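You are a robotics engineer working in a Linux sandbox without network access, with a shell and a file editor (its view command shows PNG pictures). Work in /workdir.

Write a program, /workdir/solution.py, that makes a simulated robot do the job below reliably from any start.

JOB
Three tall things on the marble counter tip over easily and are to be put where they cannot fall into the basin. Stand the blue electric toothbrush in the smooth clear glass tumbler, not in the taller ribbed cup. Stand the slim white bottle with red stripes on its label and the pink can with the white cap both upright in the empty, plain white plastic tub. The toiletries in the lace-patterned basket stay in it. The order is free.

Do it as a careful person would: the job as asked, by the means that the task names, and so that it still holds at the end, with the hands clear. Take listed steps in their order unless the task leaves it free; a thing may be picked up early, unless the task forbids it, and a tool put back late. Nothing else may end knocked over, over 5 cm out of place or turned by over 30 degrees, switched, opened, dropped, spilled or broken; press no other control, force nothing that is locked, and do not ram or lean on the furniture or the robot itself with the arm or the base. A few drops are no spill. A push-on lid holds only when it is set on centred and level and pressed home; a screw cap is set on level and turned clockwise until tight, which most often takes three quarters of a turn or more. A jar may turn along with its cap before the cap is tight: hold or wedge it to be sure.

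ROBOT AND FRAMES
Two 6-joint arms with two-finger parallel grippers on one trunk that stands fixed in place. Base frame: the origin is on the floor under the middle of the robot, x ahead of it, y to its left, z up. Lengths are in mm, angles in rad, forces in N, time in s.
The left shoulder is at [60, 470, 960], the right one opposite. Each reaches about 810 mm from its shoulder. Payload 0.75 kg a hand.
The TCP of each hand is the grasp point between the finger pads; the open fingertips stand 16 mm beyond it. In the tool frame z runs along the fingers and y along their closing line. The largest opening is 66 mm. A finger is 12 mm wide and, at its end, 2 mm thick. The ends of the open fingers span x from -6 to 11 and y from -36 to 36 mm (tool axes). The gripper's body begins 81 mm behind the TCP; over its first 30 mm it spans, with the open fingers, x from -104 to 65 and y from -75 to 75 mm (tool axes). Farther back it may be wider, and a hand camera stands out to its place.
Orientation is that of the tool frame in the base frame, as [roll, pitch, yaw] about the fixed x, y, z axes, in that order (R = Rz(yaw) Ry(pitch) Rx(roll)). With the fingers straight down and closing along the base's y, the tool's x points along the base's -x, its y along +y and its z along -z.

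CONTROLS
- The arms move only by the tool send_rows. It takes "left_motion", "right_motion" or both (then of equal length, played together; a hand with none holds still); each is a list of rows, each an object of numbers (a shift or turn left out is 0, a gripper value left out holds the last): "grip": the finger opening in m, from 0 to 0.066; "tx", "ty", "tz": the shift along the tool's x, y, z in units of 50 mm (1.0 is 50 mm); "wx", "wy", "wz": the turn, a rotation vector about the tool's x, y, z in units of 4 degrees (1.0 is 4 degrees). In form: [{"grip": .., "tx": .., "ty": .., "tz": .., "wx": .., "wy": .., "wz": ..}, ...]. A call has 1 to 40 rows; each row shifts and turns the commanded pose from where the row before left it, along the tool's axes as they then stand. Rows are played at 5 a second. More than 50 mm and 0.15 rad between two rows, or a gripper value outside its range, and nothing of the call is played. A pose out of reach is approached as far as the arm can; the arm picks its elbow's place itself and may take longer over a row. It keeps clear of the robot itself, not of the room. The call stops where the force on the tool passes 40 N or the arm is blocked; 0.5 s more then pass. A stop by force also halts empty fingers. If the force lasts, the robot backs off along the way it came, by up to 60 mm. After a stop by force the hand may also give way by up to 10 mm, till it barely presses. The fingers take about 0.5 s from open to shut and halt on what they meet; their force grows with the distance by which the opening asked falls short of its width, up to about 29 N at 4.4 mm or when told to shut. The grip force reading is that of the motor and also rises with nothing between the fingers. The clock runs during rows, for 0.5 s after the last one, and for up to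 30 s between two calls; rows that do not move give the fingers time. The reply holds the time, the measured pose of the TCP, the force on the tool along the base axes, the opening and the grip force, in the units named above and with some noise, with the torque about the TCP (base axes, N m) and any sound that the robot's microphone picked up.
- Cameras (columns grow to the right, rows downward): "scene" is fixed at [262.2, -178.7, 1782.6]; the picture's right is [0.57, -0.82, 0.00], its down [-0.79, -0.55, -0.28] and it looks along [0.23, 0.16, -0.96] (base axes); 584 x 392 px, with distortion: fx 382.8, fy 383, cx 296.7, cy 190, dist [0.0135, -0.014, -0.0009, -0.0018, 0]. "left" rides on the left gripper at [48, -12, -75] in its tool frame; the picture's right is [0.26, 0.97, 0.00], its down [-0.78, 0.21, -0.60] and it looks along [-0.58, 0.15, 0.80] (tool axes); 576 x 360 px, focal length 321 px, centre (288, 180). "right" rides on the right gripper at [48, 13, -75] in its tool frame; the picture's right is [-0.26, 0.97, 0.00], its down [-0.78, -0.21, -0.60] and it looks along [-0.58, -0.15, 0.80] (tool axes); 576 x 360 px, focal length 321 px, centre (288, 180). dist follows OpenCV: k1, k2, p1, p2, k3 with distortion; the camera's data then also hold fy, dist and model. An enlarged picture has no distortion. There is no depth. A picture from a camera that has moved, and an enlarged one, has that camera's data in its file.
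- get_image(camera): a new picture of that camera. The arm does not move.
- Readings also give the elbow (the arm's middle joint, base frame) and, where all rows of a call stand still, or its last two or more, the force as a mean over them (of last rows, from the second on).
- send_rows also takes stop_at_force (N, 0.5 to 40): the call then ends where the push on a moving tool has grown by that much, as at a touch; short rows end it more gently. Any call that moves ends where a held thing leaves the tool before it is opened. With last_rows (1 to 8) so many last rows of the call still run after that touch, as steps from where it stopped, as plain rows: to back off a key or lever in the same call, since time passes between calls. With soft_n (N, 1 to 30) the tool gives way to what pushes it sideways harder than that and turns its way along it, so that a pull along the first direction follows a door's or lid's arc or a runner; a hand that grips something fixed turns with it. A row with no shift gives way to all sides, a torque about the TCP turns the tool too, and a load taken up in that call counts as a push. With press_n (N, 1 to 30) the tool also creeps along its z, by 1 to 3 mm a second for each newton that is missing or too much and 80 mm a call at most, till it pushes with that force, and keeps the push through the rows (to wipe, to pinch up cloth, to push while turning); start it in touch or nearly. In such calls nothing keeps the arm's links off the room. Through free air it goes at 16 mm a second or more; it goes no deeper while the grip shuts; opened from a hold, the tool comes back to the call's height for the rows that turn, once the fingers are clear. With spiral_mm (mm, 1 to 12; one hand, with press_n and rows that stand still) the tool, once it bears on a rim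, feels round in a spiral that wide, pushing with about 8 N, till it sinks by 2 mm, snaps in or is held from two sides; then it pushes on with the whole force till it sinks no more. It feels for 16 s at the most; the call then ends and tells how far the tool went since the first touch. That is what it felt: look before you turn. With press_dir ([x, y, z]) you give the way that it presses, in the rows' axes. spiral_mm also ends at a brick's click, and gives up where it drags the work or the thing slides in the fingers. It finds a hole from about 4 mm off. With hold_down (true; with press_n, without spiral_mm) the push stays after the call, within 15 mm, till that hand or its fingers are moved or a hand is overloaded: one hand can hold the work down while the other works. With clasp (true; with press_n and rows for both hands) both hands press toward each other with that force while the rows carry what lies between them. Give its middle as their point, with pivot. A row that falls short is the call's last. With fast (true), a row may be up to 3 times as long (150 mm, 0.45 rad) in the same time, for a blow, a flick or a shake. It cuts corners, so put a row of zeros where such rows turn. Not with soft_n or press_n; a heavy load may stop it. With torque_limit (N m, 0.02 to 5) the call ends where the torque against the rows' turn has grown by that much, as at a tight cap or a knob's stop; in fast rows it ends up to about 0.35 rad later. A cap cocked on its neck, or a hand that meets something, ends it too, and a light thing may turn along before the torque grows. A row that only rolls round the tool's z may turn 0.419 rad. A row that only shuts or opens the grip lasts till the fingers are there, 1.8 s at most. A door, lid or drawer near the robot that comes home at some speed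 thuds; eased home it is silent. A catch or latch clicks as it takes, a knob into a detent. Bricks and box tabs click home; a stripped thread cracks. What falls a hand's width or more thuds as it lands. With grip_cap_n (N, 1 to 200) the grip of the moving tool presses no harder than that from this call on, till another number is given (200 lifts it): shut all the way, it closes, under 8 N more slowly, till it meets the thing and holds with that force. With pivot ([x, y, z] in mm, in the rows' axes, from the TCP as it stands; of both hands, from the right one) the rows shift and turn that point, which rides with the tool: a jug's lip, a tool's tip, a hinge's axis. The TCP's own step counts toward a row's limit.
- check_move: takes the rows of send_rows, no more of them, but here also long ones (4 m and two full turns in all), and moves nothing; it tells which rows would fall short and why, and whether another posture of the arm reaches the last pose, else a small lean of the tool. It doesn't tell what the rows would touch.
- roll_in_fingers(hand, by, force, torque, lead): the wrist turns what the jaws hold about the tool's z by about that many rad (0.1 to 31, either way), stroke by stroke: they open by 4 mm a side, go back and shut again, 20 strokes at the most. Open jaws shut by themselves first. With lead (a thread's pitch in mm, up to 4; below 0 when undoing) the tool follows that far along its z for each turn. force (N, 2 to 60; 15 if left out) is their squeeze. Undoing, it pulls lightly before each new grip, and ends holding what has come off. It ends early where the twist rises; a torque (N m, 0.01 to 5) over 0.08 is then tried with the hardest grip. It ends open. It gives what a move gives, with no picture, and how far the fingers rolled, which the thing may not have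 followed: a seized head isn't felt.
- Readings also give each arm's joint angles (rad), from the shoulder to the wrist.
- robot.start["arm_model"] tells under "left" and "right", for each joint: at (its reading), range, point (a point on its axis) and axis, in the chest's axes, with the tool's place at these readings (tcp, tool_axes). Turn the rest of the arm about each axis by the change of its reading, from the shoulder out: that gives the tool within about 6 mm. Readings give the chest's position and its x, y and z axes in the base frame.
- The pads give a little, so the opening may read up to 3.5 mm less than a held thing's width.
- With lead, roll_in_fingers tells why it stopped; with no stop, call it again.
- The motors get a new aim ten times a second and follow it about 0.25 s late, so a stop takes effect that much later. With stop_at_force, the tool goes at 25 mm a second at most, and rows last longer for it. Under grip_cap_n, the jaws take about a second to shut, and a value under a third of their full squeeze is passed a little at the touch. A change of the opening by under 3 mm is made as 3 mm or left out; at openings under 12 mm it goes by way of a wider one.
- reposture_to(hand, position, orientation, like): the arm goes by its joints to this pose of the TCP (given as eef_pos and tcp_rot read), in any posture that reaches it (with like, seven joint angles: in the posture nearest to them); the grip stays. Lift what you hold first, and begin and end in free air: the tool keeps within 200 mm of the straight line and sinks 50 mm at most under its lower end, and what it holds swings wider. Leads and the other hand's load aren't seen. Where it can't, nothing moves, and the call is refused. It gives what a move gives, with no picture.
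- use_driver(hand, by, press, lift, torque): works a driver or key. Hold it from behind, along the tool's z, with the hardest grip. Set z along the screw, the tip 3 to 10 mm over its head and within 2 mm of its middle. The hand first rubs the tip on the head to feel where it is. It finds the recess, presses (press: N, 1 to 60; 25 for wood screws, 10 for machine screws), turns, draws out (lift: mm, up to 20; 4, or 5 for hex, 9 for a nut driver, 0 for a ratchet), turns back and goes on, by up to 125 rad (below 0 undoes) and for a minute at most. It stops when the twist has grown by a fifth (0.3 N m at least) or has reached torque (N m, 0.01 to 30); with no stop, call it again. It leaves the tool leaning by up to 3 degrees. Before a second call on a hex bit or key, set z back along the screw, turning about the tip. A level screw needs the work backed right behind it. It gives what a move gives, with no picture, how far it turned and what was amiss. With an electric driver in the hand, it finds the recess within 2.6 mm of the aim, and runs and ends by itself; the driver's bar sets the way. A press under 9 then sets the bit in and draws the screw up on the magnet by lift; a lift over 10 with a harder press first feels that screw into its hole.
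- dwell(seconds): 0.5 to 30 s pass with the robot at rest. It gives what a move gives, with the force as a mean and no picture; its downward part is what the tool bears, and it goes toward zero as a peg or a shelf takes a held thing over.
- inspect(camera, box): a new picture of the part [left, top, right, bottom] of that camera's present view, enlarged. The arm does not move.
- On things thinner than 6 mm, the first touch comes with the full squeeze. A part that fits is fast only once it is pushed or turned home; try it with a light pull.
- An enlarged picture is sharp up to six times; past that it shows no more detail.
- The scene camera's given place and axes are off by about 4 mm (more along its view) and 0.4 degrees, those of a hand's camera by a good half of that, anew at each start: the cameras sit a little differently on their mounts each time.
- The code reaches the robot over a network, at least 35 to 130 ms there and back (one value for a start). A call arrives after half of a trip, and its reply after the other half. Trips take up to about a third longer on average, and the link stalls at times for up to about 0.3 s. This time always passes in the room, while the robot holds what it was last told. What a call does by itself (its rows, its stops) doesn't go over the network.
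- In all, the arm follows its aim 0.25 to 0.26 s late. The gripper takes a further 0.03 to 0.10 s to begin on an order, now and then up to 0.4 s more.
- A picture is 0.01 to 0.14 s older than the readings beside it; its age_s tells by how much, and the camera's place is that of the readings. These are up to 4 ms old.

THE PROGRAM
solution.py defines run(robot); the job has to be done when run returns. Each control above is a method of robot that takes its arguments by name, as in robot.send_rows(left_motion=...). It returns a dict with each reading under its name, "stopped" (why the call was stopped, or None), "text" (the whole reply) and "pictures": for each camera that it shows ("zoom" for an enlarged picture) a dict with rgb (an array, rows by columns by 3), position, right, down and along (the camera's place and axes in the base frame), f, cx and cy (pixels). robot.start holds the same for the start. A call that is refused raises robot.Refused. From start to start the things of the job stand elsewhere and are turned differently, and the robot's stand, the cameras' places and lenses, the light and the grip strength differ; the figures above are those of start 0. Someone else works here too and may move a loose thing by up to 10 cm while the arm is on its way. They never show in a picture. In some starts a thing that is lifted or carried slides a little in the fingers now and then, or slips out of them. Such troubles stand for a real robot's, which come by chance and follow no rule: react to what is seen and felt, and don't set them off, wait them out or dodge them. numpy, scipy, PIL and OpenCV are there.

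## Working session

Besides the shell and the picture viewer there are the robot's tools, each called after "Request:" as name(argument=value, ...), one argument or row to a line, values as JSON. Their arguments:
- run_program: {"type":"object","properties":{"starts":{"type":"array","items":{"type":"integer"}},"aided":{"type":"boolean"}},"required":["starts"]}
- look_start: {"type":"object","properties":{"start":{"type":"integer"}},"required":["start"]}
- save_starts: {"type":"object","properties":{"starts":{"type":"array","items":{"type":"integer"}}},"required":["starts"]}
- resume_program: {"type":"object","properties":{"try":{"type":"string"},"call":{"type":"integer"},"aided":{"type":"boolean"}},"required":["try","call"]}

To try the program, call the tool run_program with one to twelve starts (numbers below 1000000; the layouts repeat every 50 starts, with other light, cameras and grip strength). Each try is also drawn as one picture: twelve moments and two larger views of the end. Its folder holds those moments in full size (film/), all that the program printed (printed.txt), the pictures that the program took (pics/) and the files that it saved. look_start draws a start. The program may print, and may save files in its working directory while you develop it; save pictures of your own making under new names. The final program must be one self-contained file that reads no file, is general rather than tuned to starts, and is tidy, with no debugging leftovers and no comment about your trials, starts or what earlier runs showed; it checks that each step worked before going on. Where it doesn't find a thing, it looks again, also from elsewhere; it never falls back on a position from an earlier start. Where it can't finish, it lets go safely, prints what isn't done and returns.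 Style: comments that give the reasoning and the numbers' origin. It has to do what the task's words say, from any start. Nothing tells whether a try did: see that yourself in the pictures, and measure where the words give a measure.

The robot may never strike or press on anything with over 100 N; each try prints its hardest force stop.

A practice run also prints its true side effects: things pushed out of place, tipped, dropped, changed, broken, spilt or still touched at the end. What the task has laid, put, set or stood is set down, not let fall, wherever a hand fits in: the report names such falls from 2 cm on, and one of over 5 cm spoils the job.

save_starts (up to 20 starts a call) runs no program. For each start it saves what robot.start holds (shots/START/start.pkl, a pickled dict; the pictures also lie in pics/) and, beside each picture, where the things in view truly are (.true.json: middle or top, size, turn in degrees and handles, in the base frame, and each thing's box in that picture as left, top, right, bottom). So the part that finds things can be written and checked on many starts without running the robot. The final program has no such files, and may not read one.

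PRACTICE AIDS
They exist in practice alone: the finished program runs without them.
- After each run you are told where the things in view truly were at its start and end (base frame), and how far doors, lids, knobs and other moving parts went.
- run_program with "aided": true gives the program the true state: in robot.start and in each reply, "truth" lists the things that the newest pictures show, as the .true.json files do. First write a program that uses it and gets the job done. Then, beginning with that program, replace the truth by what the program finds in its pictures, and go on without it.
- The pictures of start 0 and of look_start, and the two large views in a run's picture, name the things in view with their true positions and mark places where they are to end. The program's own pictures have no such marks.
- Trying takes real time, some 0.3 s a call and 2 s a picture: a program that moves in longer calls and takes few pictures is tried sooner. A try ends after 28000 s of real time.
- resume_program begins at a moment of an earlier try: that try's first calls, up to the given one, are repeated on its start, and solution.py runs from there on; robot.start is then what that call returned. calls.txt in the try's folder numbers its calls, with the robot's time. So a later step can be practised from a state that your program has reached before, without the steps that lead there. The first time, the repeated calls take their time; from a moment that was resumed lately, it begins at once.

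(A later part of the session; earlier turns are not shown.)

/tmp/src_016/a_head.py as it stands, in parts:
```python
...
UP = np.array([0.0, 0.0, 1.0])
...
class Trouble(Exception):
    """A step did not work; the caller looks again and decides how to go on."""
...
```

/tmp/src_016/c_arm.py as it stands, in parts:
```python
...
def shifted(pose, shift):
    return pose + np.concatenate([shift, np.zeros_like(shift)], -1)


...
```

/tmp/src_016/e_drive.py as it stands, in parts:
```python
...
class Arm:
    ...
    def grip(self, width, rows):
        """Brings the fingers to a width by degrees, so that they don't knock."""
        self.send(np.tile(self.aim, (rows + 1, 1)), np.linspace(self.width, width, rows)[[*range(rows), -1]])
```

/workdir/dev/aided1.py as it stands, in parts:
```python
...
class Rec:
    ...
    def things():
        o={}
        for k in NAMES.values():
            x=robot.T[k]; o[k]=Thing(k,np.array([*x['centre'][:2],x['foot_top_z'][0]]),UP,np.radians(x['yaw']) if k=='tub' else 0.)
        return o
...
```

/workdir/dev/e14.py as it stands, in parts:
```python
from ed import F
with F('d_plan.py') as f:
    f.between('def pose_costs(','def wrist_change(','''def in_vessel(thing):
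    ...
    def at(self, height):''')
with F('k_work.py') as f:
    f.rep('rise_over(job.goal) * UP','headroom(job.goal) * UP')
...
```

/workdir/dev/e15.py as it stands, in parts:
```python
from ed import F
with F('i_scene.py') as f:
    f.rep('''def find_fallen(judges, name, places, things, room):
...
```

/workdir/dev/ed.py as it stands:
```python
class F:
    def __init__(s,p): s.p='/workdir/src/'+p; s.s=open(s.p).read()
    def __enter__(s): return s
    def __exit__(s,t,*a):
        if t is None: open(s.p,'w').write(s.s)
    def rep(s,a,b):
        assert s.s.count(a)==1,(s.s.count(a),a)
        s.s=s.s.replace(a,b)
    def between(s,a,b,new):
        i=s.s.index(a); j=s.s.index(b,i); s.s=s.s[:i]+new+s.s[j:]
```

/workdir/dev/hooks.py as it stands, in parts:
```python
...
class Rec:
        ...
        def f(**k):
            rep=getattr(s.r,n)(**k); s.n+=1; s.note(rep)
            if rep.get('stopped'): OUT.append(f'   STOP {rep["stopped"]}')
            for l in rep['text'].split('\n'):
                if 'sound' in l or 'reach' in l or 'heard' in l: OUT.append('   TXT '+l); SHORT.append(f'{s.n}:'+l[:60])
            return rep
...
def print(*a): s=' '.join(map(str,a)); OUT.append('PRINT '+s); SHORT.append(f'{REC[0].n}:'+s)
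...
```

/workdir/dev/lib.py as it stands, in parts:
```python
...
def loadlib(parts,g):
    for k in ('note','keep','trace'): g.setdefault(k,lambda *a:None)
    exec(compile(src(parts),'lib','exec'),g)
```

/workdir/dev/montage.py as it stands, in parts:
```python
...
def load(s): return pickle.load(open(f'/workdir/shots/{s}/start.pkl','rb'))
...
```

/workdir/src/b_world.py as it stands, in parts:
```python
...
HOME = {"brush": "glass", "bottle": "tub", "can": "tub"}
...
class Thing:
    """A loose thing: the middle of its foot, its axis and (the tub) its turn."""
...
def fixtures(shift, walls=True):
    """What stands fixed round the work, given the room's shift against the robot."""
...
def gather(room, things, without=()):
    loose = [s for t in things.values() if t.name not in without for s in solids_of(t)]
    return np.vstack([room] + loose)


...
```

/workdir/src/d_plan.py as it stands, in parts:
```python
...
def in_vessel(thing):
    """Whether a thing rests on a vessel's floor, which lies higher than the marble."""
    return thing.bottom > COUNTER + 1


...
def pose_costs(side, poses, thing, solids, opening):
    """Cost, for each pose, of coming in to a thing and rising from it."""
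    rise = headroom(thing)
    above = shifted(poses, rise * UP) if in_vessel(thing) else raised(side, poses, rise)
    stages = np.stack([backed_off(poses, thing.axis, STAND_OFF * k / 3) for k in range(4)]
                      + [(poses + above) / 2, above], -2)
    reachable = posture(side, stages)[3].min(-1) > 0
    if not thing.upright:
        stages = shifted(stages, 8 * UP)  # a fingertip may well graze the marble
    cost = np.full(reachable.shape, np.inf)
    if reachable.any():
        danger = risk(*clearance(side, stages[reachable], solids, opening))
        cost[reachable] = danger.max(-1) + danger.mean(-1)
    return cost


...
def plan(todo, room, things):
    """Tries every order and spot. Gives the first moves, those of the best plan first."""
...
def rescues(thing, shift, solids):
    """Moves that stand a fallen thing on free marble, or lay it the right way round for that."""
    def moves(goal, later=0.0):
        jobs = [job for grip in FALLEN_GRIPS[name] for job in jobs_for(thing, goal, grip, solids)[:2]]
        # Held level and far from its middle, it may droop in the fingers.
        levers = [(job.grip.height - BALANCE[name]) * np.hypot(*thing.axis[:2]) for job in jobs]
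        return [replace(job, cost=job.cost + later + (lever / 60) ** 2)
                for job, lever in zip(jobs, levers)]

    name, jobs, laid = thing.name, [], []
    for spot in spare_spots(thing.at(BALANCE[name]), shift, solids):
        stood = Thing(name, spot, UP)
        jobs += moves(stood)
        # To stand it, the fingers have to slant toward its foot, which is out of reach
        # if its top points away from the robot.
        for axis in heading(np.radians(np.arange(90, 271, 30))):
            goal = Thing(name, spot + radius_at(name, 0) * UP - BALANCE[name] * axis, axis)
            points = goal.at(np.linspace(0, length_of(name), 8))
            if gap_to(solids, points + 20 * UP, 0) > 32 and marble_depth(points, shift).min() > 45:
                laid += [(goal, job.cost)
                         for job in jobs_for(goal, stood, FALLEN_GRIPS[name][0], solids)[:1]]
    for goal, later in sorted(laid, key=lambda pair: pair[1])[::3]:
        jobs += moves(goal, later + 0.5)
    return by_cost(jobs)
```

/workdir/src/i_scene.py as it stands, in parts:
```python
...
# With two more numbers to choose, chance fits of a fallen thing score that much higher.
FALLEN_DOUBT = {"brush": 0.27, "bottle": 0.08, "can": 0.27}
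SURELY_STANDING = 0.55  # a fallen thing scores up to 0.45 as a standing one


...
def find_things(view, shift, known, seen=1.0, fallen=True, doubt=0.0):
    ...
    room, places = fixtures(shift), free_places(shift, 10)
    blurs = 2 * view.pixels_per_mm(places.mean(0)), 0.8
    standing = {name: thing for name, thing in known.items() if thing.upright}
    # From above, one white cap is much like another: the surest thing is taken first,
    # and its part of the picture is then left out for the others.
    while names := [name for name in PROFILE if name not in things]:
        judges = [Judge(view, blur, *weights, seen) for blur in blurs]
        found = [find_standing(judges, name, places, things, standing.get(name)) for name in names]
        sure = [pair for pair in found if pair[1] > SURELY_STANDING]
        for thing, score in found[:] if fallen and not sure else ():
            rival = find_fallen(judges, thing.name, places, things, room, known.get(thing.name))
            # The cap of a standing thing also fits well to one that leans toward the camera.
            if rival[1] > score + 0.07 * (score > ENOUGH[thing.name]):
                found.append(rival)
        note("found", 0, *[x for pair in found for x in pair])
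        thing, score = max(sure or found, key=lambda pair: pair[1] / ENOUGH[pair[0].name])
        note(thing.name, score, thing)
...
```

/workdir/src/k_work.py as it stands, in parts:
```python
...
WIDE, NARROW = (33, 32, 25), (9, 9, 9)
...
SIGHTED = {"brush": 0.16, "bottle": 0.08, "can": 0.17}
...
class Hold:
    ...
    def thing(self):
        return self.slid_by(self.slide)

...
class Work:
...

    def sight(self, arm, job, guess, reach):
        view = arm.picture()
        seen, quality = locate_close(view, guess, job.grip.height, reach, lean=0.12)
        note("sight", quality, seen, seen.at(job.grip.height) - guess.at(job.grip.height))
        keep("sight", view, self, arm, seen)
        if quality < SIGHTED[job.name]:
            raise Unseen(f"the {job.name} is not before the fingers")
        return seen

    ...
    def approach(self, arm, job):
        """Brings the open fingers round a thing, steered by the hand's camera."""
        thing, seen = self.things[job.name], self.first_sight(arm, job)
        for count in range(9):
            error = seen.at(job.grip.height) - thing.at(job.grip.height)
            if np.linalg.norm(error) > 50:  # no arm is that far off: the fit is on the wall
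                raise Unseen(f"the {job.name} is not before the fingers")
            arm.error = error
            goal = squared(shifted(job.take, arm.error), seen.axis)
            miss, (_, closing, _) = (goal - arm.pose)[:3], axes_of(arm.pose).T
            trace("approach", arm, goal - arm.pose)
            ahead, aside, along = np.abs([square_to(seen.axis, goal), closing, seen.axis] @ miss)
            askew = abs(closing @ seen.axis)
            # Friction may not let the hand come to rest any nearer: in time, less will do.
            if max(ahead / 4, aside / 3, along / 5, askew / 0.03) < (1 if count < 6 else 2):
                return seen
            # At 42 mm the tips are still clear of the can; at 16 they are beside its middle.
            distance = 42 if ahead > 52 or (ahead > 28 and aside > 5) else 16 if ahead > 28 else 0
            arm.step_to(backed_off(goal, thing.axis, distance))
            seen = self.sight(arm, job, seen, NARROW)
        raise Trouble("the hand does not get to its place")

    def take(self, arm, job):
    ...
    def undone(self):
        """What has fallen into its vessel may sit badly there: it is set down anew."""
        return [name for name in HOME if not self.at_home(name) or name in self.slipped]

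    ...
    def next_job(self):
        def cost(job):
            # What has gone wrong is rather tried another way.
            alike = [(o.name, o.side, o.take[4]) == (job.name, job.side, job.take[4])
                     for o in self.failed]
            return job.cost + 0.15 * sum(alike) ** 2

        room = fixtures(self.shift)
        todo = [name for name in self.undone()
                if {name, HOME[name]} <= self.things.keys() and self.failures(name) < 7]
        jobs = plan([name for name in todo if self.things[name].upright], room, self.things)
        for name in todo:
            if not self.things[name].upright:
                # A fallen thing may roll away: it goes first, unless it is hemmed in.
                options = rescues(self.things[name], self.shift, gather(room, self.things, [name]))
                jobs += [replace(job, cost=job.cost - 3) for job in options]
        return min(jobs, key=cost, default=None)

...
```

```bash
cd /workdir/dev && cat > e16.py <<'EOF'
from ed import F
with F('i_scene.py') as f:
    f.rep('''"bottle": 0.08, "can": 0.27}''','''"bottle": 0.08, "can": 0.08}''')
    f.rep('''SURELY_STANDING = 0.55  # a fallen thing scores up to 0.45 as a standing one
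''','''# No fallen thing scores as much as this when it is fitted as a standing one.
SURELY_STANDING = {"brush": 0.55, "bottle": 0.55, "can": 0.7}
''')
    f.rep('''[pair for pair in found if pair[1] > SURELY_STANDING]''','''[(thing, score) for thing, score in found if score > SURELY_STANDING[thing.name]]''')
with F('d_plan.py') as f:
    f.rep('''    if not thing.upright:
        stages = shifted(stages, 8 * UP)  # a fingertip may well graze the marble
''','''    if not thing.upright and not in_vessel(thing):
        stages = shifted(stages, 8 * UP)  # a fingertip may well graze the marble
''')
with F('k_work.py') as f:
    f.rep('''    def sight(self, arm, job, guess, reach):''','''    def sight(self, arm, job, guess, reach, proof=1.0):''')
    f.rep('''if quality < SIGHTED[job.name]:''','''if quality < proof * SIGHTED[job.name]:''')
    f.rep('''            seen = self.sight(arm, job, seen, NARROW)
''','''            if np.linalg.norm((arm.aim - arm.pose)[:3]) > 30:  # friction accounts for 23 at most
                raise Trouble("the hand is blocked")
            # The hand shades a fallen thing, and the tub's wall may hide much of it.
            seen = self.sight(arm, job, seen, NARROW, proof=1.0 if thing.upright else 0.5)
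''')
    f.rep('''        jobs = plan([name for name in todo if self.things[name].upright], room, self.things)
''','''        # Nothing is put into a vessel in which something lies.
        barred = {HOME[name] for name in self.undone() if name in self.things
                  and not self.things[name].upright and in_vessel(self.things[name])}
        ready = [name for name in todo if self.things[name].upright and HOME[name] not in barred]
        jobs = plan(ready, room, self.things)
''')
EOF
python e16.py; cat > tres2.py <<'EOF'
from lib import *; loadlib('abcdefghik',globals())
import pickle
np.set_printoptions(suppress=True,precision=1,linewidth=200)
for run in ('61','64','65','67','68','69','71'):
    L=pickle.load(open(f'/workdir/runs/017_start{run}/log.pkl','rb'))
    for e in L:
        if e['tag']!='survey': continue
        th={k:Thing(*t) for k,t in e['things'].items()}
        F=[t for t in th.values() if not t.upright]
        if F:
            J=rescues(F[0],e['shift'],gather(fixtures(e['shift']),th,[F[0].name]))
            print(run,F[0].name,np.degrees(np.arccos(F[0].axis[2])).round(),len(J),[(j.side,j.grip.height,round(float(j.cost),2),np.degrees(j.take[3:]).round()) for j in J[:2]],flush=True); break
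EOF
python tres2.py
```

```text
61 bottle 61.0 2 [('left', 127, 4.93, array([-108.,   44.,   40.])), ('left', 127, 4.94, array([-108.,   44.,   40.]))]
64 can 57.0 35 [('left', 145, 2.72, array([ 27.,  70., -39.])), ('left', 145, 2.72, array([ 27.,  70., -39.]))]
65 bottle 29.0 38 [('right', 127, 0.79, array([57., 15., 12.])), ('right', 127, 0.8, array([57., 15., 12.]))]
67 bottle 55.0 68 [('right', 127, 2.29, array([-29.,  41.,  20.])), ('right', 127, 2.29, array([-29.,  41.,  20.]))]
68 bottle 90.0 15 [('right', 60, 2.52, array([-28.,  78.,   8.])), ('right', 60, 2.57, array([-28.,  78.,   8.]))]
71 bottle 49.0 59 [('right', 127, 1.71, array([-48.,  31.,  27.])), ('right', 127, 1.71, array([-48.,  31.,  27.]))]
```

```bash
cd /workdir/dev && cat > e17.py <<'EOF'
from ed import F
with F('d_plan.py') as f:
    f.rep('''    name, jobs, laid = thing.name, [], []
''','''    if in_vessel(thing) and thing.axis[2] < 0.25:
        return []  # so deep down, the open fingers would wedge themselves in the tub
    name, jobs, laid = thing.name, [], []
''')
EOF
python e17.py; cd ..; python dev/build.py dev; rm -rf /tmp/src_017; cp -r src /tmp/src_017
```

```text
1936 lines
```

Request:
run_program(
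  starts=[100,101,102,103,104,105,106,107,108,109,110,111],
  aided=true,
)

```text
start 100: the program ran to its end; ended at 250 s after 149 calls; force stops 0; side effects: none; picture: runs/018_start100/film.png
truly, at the start (base frame, mm): electric toothbrush middle [409.0, -196.0, 1002.0], turned 86.0 degrees; tooth glass top [593.0, -194.0, 907.0], turned 0.0 degrees; colour developer bottle middle [572.0, 104.0, 966.0], turned 162.0 degrees; white plastic tub top [436.0, -54.0, 899.0], turned -110.0 degrees; hair mousse can middle [630.0, -105.0, 985.0], turned 41.0 degrees; electric toothbrush head middle [421.0, -197.0, 1103.0], turned to -0.0 degrees (shut 0.0, open 360.0); white plastic tub middle [436.0, -54.0, 934.0], turned -110.0 degrees; tooth glass middle [593.0, -194.0, 941.0], turned 0.0 degrees; hair gel tube middle [712.0, 64.0, 1015.0], turned -135.0 degrees; basin plug middle [515.0, -465.0, 748.0], slid to 8.0 (shut 0.0, open 8.0)
truly, at the end (base frame, mm): electric toothbrush middle [591.0, -191.0, 1014.0], turned 72.0 degrees; tooth glass top [593.0, -194.0, 907.0], turned 0.0 degrees; colour developer bottle middle [471.0, -44.0, 970.0], turned 131.0 degrees; hair mousse can middle [407.0, -56.0, 989.0], turned 18.0 degrees; white plastic tub middle [436.0, -54.0, 934.0], turned -110.0 degrees
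truly, parts that move: electric toothbrush head turns from 0 (shut) to 360 (open) degrees: -0 at the start, -0 to -0 on the way, -0 at the end; basin plug slides from 0 (shut) to 8 (open) mm: 8 at the start, 8 to 8 on the way, 8 at the end; electric toothbrush button slides from 0 (shut) to 4 (open) mm: -0 at the start, -0 to -0 on the way, -0 at the end; basin hot tap turns from 0 (shut) to 180 (open) degrees: 0 at the start, 0 to 0 on the way, 0 at the end; basin plug rod slides from 0 (shut) to 20 (open) mm: -0 at the start, -0 to -0 on the way, -0 at the end
cpu 97

start 101: the program ran to its end; ended at 249 s after 146 calls; force stops 0; side effects: none; picture: runs/018_start101/film.png
truly, at the start (base frame, mm): electric toothbrush middle [427.0, -193.0, 1002.0], turned -39.0 degrees; tooth glass top [554.0, -197.0, 907.0], turned -71.0 degrees; colour developer bottle middle [537.0, 179.0, 966.0], turned -51.0 degrees; white plastic tub top [475.0, -22.0, 899.0], turned -72.0 degrees; hair mousse can middle [680.0, -154.0, 985.0], turned 167.0 degrees; white plastic tub middle [475.0, -22.0, 934.0], turned -72.0 degrees; electric toothbrush head middle [419.0, -203.0, 1103.0], turned to -0.0 degrees (shut 0.0, open 360.0); washing machine power key middle [221.0, -779.0, 768.0], slid to -0.0 (shut 0.0, open 4.0); washing machine half load key middle [181.0, -779.0, 768.0], slid to -0.0 (shut 0.0, open 4.0); tooth glass middle [554.0, -197.0, 941.0], turned -71.0 degrees; hair gel tube middle [712.0, 64.0, 1015.0], turned -135.0 degrees
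truly, at the end (base frame, mm): electric toothbrush middle [553.0, -197.0, 1014.0], turned -46.0 degrees; colour developer bottle middle [504.0, 2.0, 970.0], turned -74.0 degrees; white plastic tub top [475.0, -22.0, 899.0], turned -72.0 degrees; hair mousse can middle [453.0, -46.0, 989.0], turned 158.0 degrees; electric toothbrush head middle [544.0, -206.0, 1115.0], turned to -0.0 degrees (shut 0.0, open 360.0); door thumb turn middle [-267.0, -358.0, 1007.0], turned to -0.0 degrees (shut 0.0, open 90.0); white plastic tub middle [475.0, -22.0, 934.0], turned -72.0 degrees
truly, parts that move: electric toothbrush head turns from 0 (shut) to 360 (open) degrees: -0 at the start, -0 to -0 on the way, -0 at the end; washing machine power key slides from 0 (shut) to 4 (open) mm: -0 at the start, -0 to -0 on the way, -0 at the end; washing machine half load key slides from 0 (shut) to 4 (open) mm: -0 at the start, -0 to -0 on the way, -0 at the end; washing machine programme dial turns from 0 (shut) to 270 (open) degrees: 0 at the start, 0 to 0 on the way, 0 at the end; door thumb turn turns from 0 (shut) to 90 (open) degrees: -0 at the start, -0 to -0 on the way, -0 at the end; electric toothbrush button slides from 0 (shut) to 4 (open) mm: -0 at the start, -0 to -0 on the way, -0 at the end; basin hot tap turns from 0 (shut) to 180 (open) degrees: 0 at the start, 0 to 0 on the way, 0 at the end; basin plug rod slides from 0 (shut) to 20 (open) mm: -0 at the start, -0 to -0 on the way, -0 at the end
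cpu 100

start 102: the program ran to its end; ended at 227 s after 149 calls; force stops 0; side effects: none; picture: runs/018_start102/film.png
truly, at the start (base frame, mm): electric toothbrush middle [484.0, -145.0, 1002.0], turned 158.0 degrees; tooth glass top [596.0, -186.0, 907.0], turned 178.0 degrees; colour developer bottle middle [522.0, 149.0, 966.0], turned -61.0 degrees; white plastic tub top [443.0, -32.0, 899.0], turned -175.0 degrees; hair mousse can middle [617.0, 90.0, 985.0], turned -42.0 degrees; white plastic tub middle [443.0, -32.0, 934.0], turned -175.0 degrees; electric toothbrush head middle [488.0, -134.0, 1103.0], turned to -0.0 degrees (shut 0.0, open 360.0); washing machine power key middle [222.0, -779.0, 768.0], slid to -0.0 (shut 0.0, open 4.0)
truly, at the end (base frame, mm): electric toothbrush middle [593.0, -187.0, 1014.0], turned 150.0 degrees; tooth glass top [596.0, -186.0, 907.0], turned 178.0 degrees; colour developer bottle middle [458.0, -67.0, 970.0], turned -91.0 degrees; white plastic tub top [443.0, -32.0, 899.0], turned -175.0 degrees; hair mousse can middle [435.0, -3.0, 989.0], turned -60.0 degrees; white plastic tub middle [443.0, -32.0, 934.0], turned -175.0 degrees
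truly, parts that move: electric toothbrush head turns from 0 (shut) to 360 (open) degrees: -0 at the start, -0 to -0 on the way, 0 at the end; washing machine power key slides from 0 (shut) to 4 (open) mm: -0 at the start, -0 to -0 on the way, -0 at the end; electric toothbrush button slides from 0 (shut) to 4 (open) mm: -0 at the start, -0 to -0 on the way, -0 at the end; basin hot tap turns from 0 (shut) to 180 (open) degrees: 0 at the start, 0 to 0 on the way, 0 at the end; basin plug rod slides from 0 (shut) to 20 (open) mm: -0 at the start, -0 to -0 on the way, -0 at the end
cpu 89

start 103: the program ran to its end; ended at 231 s after 147 calls; force stops 0; side effects: none; picture: runs/018_start103/film.png
truly, at the start (base frame, mm): electric toothbrush middle [501.0, -188.0, 1002.0], turned 62.0 degrees; tooth glass top [594.0, -190.0, 907.0], turned 47.0 degrees; colour developer bottle middle [603.0, 161.0, 966.0], turned -61.0 degrees; white plastic tub top [479.0, -26.0, 899.0], turned -27.0 degrees; hair mousse can middle [650.0, -74.0, 985.0], turned 89.0 degrees; white plastic tub middle [479.0, -26.0, 934.0], turned -27.0 degrees; washing machine half load key middle [182.0, -779.0, 768.0], slid to -0.0 (shut 0.0, open 4.0); electric toothbrush head middle [512.0, -194.0, 1103.0], turned to -0.0 degrees (shut 0.0, open 360.0); hair gel tube middle [712.0, 64.0, 1015.0], turned -135.0 degrees
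truly, at the end (base frame, mm): electric toothbrush middle [596.0, -192.0, 1014.0], turned 54.0 degrees; tooth glass top [594.0, -190.0, 907.0], turned 47.0 degrees; colour developer bottle middle [478.0, 13.0, 970.0], turned -85.0 degrees; hair mousse can middle [475.0, -55.0, 989.0], turned 110.0 degrees; door thumb turn middle [-267.0, -359.0, 1007.0], turned to -0.0 degrees (shut 0.0, open 90.0); white plastic tub middle [479.0, -26.0, 934.0], turned -27.0 degrees
truly, parts that move: washing machine half load key slides from 0 (shut) to 4 (open) mm: -0 at the start, -0 to -0 on the way, -0 at the end; electric toothbrush head turns from 0 (shut) to 360 (open) degrees: -0 at the start, -0 to -0 on the way, 0 at the end; door thumb turn turns from 0 (shut) to 90 (open) degrees: -0 at the start, -0 to -0 on the way, -0 at the end; electric toothbrush button slides from 0 (shut) to 4 (open) mm: -0 at the start, -0 to -0 on the way, -0 at the end; basin hot tap turns from 0 (shut) to 180 (open) degrees: 0 at the start, 0 to 0 on the way, 0 at the end; basin plug slides from 0 (shut) to 8 (open) mm: 8 at the start, 8 to 8 on the way, 8 at the end
cpu 76

start 104: the program ran to its end; ended at 237 s after 151 calls; force stops 0; side effects: none; picture: runs/018_start104/film.png
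truly, at the start (base frame, mm): electric toothbrush middle [409.0, -206.0, 1002.0], turned -44.0 degrees; tooth glass top [528.0, -238.0, 907.0], turned -168.0 degrees; colour developer bottle middle [622.0, 191.0, 966.0], turned 95.0 degrees; white plastic tub top [454.0, -75.0, 899.0], turned 125.0 degrees; hair mousse can middle [696.0, -189.0, 985.0], turned -64.0 degrees; electric toothbrush head middle [401.0, -215.0, 1103.0], turned to -0.0 degrees (shut 0.0, open 360.0); electric toothbrush button middle [396.0, -220.0, 985.0], slid to -0.0 (shut 0.0, open 4.0); white plastic tub middle [454.0, -75.0, 934.0], turned 125.0 degrees; tooth glass middle [528.0, -238.0, 941.0], turned -168.0 degrees; hair gel tube middle [712.0, 14.0, 1015.0], turned -135.0 degrees; deodorant stick middle [714.0, 93.0, 985.0], turned -110.0 degrees
truly, at the end (base frame, mm): electric toothbrush middle [525.0, -238.0, 1014.0], turned -59.0 degrees; tooth glass top [528.0, -238.0, 907.0], turned -168.0 degrees; colour developer bottle middle [473.0, -38.0, 970.0], turned 43.0 degrees; hair mousse can middle [442.0, -92.0, 989.0], turned -50.0 degrees; electric toothbrush head middle [515.0, -245.0, 1115.0], turned to -0.0 degrees (shut 0.0, open 360.0); white plastic tub middle [454.0, -75.0, 934.0], turned 125.0 degrees; electric toothbrush button middle [509.0, -248.0, 997.0], slid to -0.0 (shut 0.0, open 4.0)
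truly, parts that move: electric toothbrush head turns from 0 (shut) to 360 (open) degrees: -0 at the start, -0 to -0 on the way, -0 at the end; electric toothbrush button slides from 0 (shut) to 4 (open) mm: -0 at the start, -0 to -0 on the way, -0 at the end; basin hot tap turns from 0 (shut) to 180 (open) degrees: 0 at the start, 0 to 0 on the way, 0 at the end; basin plug rod slides from 0 (shut) to 20 (open) mm: -0 at the start, -0 to -0 on the way, -0 at the end
cpu 91

start 105: the program ran to its end; ended at 218 s after 145 calls; force stops 0; side effects: none; picture: runs/018_start105/film.png
truly, at the start (base frame, mm): electric toothbrush middle [495.0, -209.0, 1002.0], turned -50.0 degrees; tooth glass top [587.0, -181.0, 907.0], turned 98.0 degrees; colour developer bottle middle [575.0, 214.0, 966.0], turned 114.0 degrees; white plastic tub top [459.0, -9.0, 899.0], turned 4.0 degrees; hair mousse can middle [605.0, -53.0, 985.0], turned -25.0 degrees; white plastic tub middle [459.0, -9.0, 934.0], turned 4.0 degrees; electric toothbrush head middle [486.0, -217.0, 1103.0], turned to -0.0 degrees (shut 0.0, open 360.0); electric toothbrush button middle [480.0, -221.0, 985.0], slid to -0.0 (shut 0.0, open 4.0); hair gel tube middle [712.0, 64.0, 1015.0], turned -135.0 degrees; tooth glass middle [587.0, -181.0, 941.0], turned 98.0 degrees; deodorant stick middle [714.0, 143.0, 985.0], turned -110.0 degrees
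truly, at the end (base frame, mm): electric toothbrush middle [578.0, -180.0, 1014.0], turned -50.0 degrees; colour developer bottle middle [474.0, 25.0, 970.0], turned 83.0 degrees; hair mousse can middle [453.0, -36.0, 989.0], turned -3.0 degrees; white plastic tub middle [459.0, -9.0, 934.0], turned 4.0 degrees; electric toothbrush head middle [569.0, -188.0, 1115.0], turned to -0.0 degrees (shut 0.0, open 360.0); electric toothbrush button middle [564.0, -193.0, 997.0], slid to -0.0 (shut 0.0, open 4.0)
truly, parts that move: electric toothbrush head turns from 0 (shut) to 360 (open) degrees: -0 at the start, -0 to -0 on the way, -0 at the end; electric toothbrush button slides from 0 (shut) to 4 (open) mm: -0 at the start, -0 to -0 on the way, -0 at the end; basin hot tap turns from 0 (shut) to 180 (open) degrees: 0 at the start, 0 to 0 on the way, 0 at the end; basin plug rod slides from 0 (shut) to 20 (open) mm: -0 at the start, -0 to -0 on the way, -0 at the end
cpu 72

start 106: the program ran to its end; ended at 240 s after 149 calls; force stops 0; side effects: none; picture: runs/018_start106/film.png
truly, at the start (base frame, mm): electric toothbrush middle [454.0, -95.0, 1002.0], turned -87.0 degrees; tooth glass top [564.0, -129.0, 907.0], turned -169.0 degrees; colour developer bottle middle [543.0, 316.0, 966.0], turned 39.0 degrees; white plastic tub top [463.0, 38.0, 899.0], turned -118.0 degrees; hair mousse can middle [684.0, -56.0, 985.0], turned -82.0 degrees; white plastic tub middle [463.0, 38.0, 934.0], turned -118.0 degrees; electric toothbrush head middle [442.0, -96.0, 1103.0], turned to -0.0 degrees (shut 0.0, open 360.0); electric toothbrush button middle [435.0, -96.0, 985.0], slid to -0.0 (shut 0.0, open 4.0); hair gel tube middle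 [712.0, 114.0, 1015.0], turned -135.0 degrees; deodorant stick middle [714.0, 193.0, 985.0], turned -110.0 degrees; tooth glass middle [564.0, -129.0, 941.0], turned -169.0 degrees; dental floss card middle [719.0, 258.0, 968.0], turned -95.0 degrees
truly, at the end (base frame, mm): electric toothbrush middle [559.0, -131.0, 1014.0], turned -102.0 degrees; tooth glass top [564.0, -129.0, 907.0], turned -169.0 degrees; colour developer bottle middle [488.0, 35.0, 970.0], turned -36.0 degrees; hair mousse can middle [431.0, 43.0, 989.0], turned -96.0 degrees; electric toothbrush head middle [548.0, -128.0, 1115.0], turned to -0.0 degrees (shut 0.0, open 360.0); white plastic tub middle [463.0, 38.0, 934.0], turned -118.0 degrees; electric toothbrush button middle [540.0, -127.0, 997.0], slid to -0.0 (shut 0.0, open 4.0)
truly, parts that move: electric toothbrush head turns from 0 (shut) to 360 (open) degrees: -0 at the start, -0 to -0 on the way, -0 at the end; electric toothbrush button slides from 0 (shut) to 4 (open) mm: -0 at the start, -0 to -0 on the way, -0 at the end; basin hot tap turns from 0 (shut) to 180 (open) degrees: 0 at the start, 0 to 0 on the way, 0 at the end; basin plug slides from 0 (shut) to 8 (open) mm: 8 at the start, 8 to 8 on the way, 8 at the end; basin plug rod slides from 0 (shut) to 20 (open) mm: -0 at the start, -0 to -0 on the way, -0 at the end
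cpu 93

start 107: the program ran to its end; ended at 369 s after 205 calls; force stops 0; side effects: none; picture: runs/018_start107/film.png
truly, at the start (base frame, mm): electric toothbrush middle [470.0, -155.0, 1002.0], turned -79.0 degrees; tooth glass top [585.0, -153.0, 907.0], turned 45.0 degrees; colour developer bottle middle [603.0, 102.0, 966.0], turned -165.0 degrees; white plastic tub top [440.0, 22.0, 899.0], turned 93.0 degrees; hair mousse can middle [573.0, 2.0, 985.0], turned 162.0 degrees; white plastic tub middle [440.0, 22.0, 934.0], turned 93.0 degrees; electric toothbrush head middle [458.0, -158.0, 1103.0], turned to -0.0 degrees (shut 0.0, open 360.0); electric toothbrush button middle [451.0, -159.0, 985.0], slid to -0.0 (shut 0.0, open 4.0); tooth glass middle [585.0, -153.0, 941.0], turned 45.0 degrees; hair colour box middle [635.0, -995.0, 972.0], turned -172.0 degrees; hair gel tube middle [712.0, 114.0, 1015.0], turned -135.0 degrees
truly, at the end (base frame, mm): electric toothbrush middle [586.0, -156.0, 1014.0], turned -79.0 degrees; tooth glass top [585.0, -153.0, 907.0], turned 45.0 degrees; colour developer bottle middle [407.0, 33.0, 970.0], turned -162.0 degrees; white plastic tub top [440.0, 22.0, 899.0], turned 93.0 degrees; hair mousse can middle [473.0, 9.0, 989.0], turned 169.0 degrees; white plastic tub middle [440.0, 22.0, 934.0], turned 93.0 degrees; electric toothbrush head middle [574.0, -159.0, 1115.0], turned to 2.1 degrees (shut 0.0, open 360.0); electric toothbrush button middle [567.0, -160.0, 997.0], slid to -0.0 (shut 0.0, open 4.0)
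truly, parts that move: electric toothbrush head turns from 0 (shut) to 360 (open) degrees: -0 at the start, -0.2 to 2.1 on the way, 2.1 at the end; electric toothbrush button slides from 0 (shut) to 4 (open) mm: -0 at the start, -0 to -0 on the way, -0 at the end; basin hot tap turns from 0 (shut) to 180 (open) degrees: 0 at the start, 0 to 0 on the way, 0 at the end; basin plug slides from 0 (shut) to 8 (open) mm: 8 at the start, 8 to 8 on the way, 8 at the end; basin plug rod slides from 0 (shut) to 20 (open) mm: -0 at the start, -0 to -0 on the way, -0 at the end
cpu 151 37:the brush slid in the fingers; looking again | 154:the brush slid in the fingers; looking again

start 108: the program ran to its end; ended at 240 s after 146 calls; force stops 0; side effects: none; picture: runs/018_start108/film.png
truly, at the start (base frame, mm): electric toothbrush middle [432.0, -193.0, 1002.0], turned 5.0 degrees; tooth glass top [547.0, -199.0, 907.0], turned 21.0 degrees; colour developer bottle middle [604.0, 235.0, 966.0], turned -154.0 degrees; white plastic tub top [510.0, 14.0, 899.0], turned 65.0 degrees; hair mousse can middle [692.0, -87.0, 985.0], turned 133.0 degrees; white plastic tub middle [510.0, 14.0, 934.0], turned 65.0 degrees; electric toothbrush head middle [433.0, -205.0, 1103.0], turned to -0.0 degrees (shut 0.0, open 360.0); electric toothbrush button middle [433.0, -212.0, 985.0], slid to -0.0 (shut 0.0, open 4.0); tooth glass middle [547.0, -199.0, 941.0], turned 21.0 degrees; hair gel tube middle [712.0, 64.0, 1015.0], turned -135.0 degrees
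truly, at the end (base frame, mm): electric toothbrush middle [544.0, -200.0, 1014.0], turned -3.0 degrees; colour developer bottle middle [498.0, 8.0, 970.0], turned 169.0 degrees; white plastic tub top [525.0, 7.0, 899.0], turned 64.0 degrees; hair mousse can middle [568.0, 1.0, 989.0], turned 104.0 degrees; electric toothbrush head middle [544.0, -212.0, 1115.0], turned to -0.0 degrees (shut 0.0, open 360.0); electric toothbrush button middle [543.0, -220.0, 997.0], slid to -0.0 (shut 0.0, open 4.0)
truly, parts that move: electric toothbrush head turns from 0 (shut) to 360 (open) degrees: -0 at the start, -0 to -0 on the way, -0 at the end; electric toothbrush button slides from 0 (shut) to 4 (open) mm: -0 at the start, -0 to -0 on the way, -0 at the end; basin hot tap turns from 0 (shut) to 180 (open) degrees: 0 at the start, 0 to 0 on the way, 0 at the end; basin plug rod slides from 0 (shut) to 20 (open) mm: -0 at the start, -0 to -0 on the way, -0 at the end
cpu 92

start 109: the program ran to its end; ended at 245 s after 147 calls; force stops 0; side effects: none; picture: runs/018_start109/film.png
truly, at the start (base frame, mm): electric toothbrush middle [381.0, -55.0, 1002.0], turned 90.0 degrees; tooth glass top [571.0, -185.0, 907.0], turned 121.0 degrees; colour developer bottle middle [625.0, 108.0, 966.0], turned 101.0 degrees; white plastic tub top [510.0, -33.0, 899.0], turned -173.0 degrees; hair mousse can middle [698.0, -98.0, 985.0], turned 176.0 degrees; electric toothbrush head middle [393.0, -55.0, 1103.0], turned to -0.0 degrees (shut 0.0, open 360.0); white plastic tub middle [510.0, -33.0, 934.0], turned -173.0 degrees; tooth glass middle [571.0, -185.0, 941.0], turned 121.0 degrees
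truly, at the end (base frame, mm): electric toothbrush middle [570.0, -187.0, 1014.0], turned 68.0 degrees; colour developer bottle middle [496.0, -10.0, 970.0], turned 79.0 degrees; hair mousse can middle [537.0, -62.0, 989.0], turned -165.0 degrees
truly, parts that move: electric toothbrush head turns from 0 (shut) to 360 (open) degrees: -0 at the start, -0 to -0 on the way, -0 at the end; electric toothbrush button slides from 0 (shut) to 4 (open) mm: -0 at the start, -0 to -0 on the way, -0 at the end; basin hot tap turns from 0 (shut) to 180 (open) degrees: 0 at the start, 0 to 0 on the way, 0 at the end; basin plug rod slides from 0 (shut) to 20 (open) mm: -0 at the start, -0 to -0 on the way, -0 at the end; basin plug slides from 0 (shut) to 8 (open) mm: 8 at the start, 8 to 8 on the way, 8 at the end
cpu 94

start 110: the program ran to its end; ended at 233 s after 144 calls; force stops 0; side effects: none; picture: runs/018_start110/film.png
truly, at the start (base frame, mm): electric toothbrush middle [464.0, -299.0, 1002.0], turned -52.0 degrees; tooth glass top [586.0, -276.0, 907.0], turned 0.0 degrees; colour developer bottle middle [536.0, 133.0, 966.0], turned -48.0 degrees; white plastic tub top [469.0, -150.0, 899.0], turned -1.0 degrees; hair mousse can middle [715.0, -178.0, 985.0], turned -105.0 degrees; electric toothbrush head middle [455.0, -306.0, 1103.0], turned to -0.0 degrees (shut 0.0, open 360.0); electric toothbrush button middle [449.0, -311.0, 985.0], slid to -0.0 (shut 0.0, open 4.0); white plastic tub middle [469.0, -150.0, 934.0], turned -1.0 degrees; tooth glass middle [586.0, -276.0, 941.0], turned 0.0 degrees; hair gel tube middle [712.0, -36.0, 1015.0], turned -135.0 degrees; deodorant stick middle [714.0, 43.0, 985.0], turned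 -110.0 degrees
truly, at the end (base frame, mm): electric toothbrush middle [587.0, -276.0, 1014.0], turned -51.0 degrees; tooth glass top [586.0, -276.0, 907.0], turned 0.0 degrees; colour developer bottle middle [467.0, -113.0, 970.0], turned -108.0 degrees; white plastic tub top [469.0, -150.0, 899.0], turned -1.0 degrees; hair mousse can middle [485.0, -183.0, 989.0], turned -104.0 degrees; white plastic tub middle [469.0, -150.0, 934.0], turned -1.0 degrees
truly, parts that move: electric toothbrush head turns from 0 (shut) to 360 (open) degrees: -0 at the start, -0 to -0 on the way, -0 at the end; electric toothbrush button slides from 0 (shut) to 4 (open) mm: -0 at the start, -0 to -0 on the way, -0 at the end; basin hot tap turns from 0 (shut) to 180 (open) degrees: 0 at the start, 0 to 0 on the way, 0 at the end; basin plug rod slides from 0 (shut) to 20 (open) mm: -0 at the start, -0 to -0 on the way, -0 at the end
cpu 106

start 111: the program ran to its end; ended at 296 s after 149 calls; force stops 0; side effects: none; picture: runs/018_start111/film.png
truly, at the start (base frame, mm): electric toothbrush middle [514.0, -247.0, 1002.0], turned -27.0 degrees; tooth glass top [600.0, -210.0, 907.0], turned -180.0 degrees; colour developer bottle middle [577.0, 136.0, 966.0], turned 26.0 degrees; white plastic tub top [466.0, -88.0, 899.0], turned 163.0 degrees; hair mousse can middle [684.0, -210.0, 985.0], turned 14.0 degrees; white plastic tub middle [466.0, -88.0, 934.0], turned 163.0 degrees; washing machine half load key middle [182.0, -829.0, 768.0], slid to -0.0 (shut 0.0, open 4.0); electric toothbrush head middle [509.0, -258.0, 1103.0], turned to -0.0 degrees (shut 0.0, open 360.0); tooth glass middle [600.0, -210.0, 941.0], turned -180.0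 degrees; hair gel tube middle [712.0, 14.0, 1015.0], turned -135.0 degrees; deodorant stick middle [714.0, 93.0, 985.0], turned -110.0 degrees
truly, at the end (base frame, mm): electric toothbrush middle [602.0, -213.0, 1014.0], turned -26.0 degrees; colour developer bottle middle [488.0, -58.0, 970.0], turned -16.0 degrees; white plastic tub top [466.0, -88.0, 899.0], turned 162.0 degrees; hair mousse can middle [445.0, -113.0, 989.0], turned 7.0 degrees; white plastic tub middle [466.0, -88.0, 934.0], turned 162.0 degrees
truly, parts that move: washing machine half load key slides from 0 (shut) to 4 (open) mm: -0 at the start, -0 to -0 on the way, -0 at the end; electric toothbrush head turns from 0 (shut) to 360 (open) degrees: -0 at the start, -0 to -0 on the way, -0 at the end; washing machine programme dial turns from 0 (shut) to 270 (open) degrees: 0 at the start, 0 to 0 on the way, 0 at the end; electric toothbrush button slides from 0 (shut) to 4 (open) mm: -0 at the start, -0 to -0 on the way, -0 at the end; basin hot tap turns from 0 (shut) to 180 (open) degrees: 0 at the start, 0 to 0 on the way, 0 at the end; basin plug rod slides from 0 (shut) to 20 (open) mm: -0 at the start, -0 to -0 on the way, -0 at the end; basin plug slides from 0 (shut) to 8 (open) mm: 8 at the start, 8 to 8 on the way, 8 at the end
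cpu 139
```

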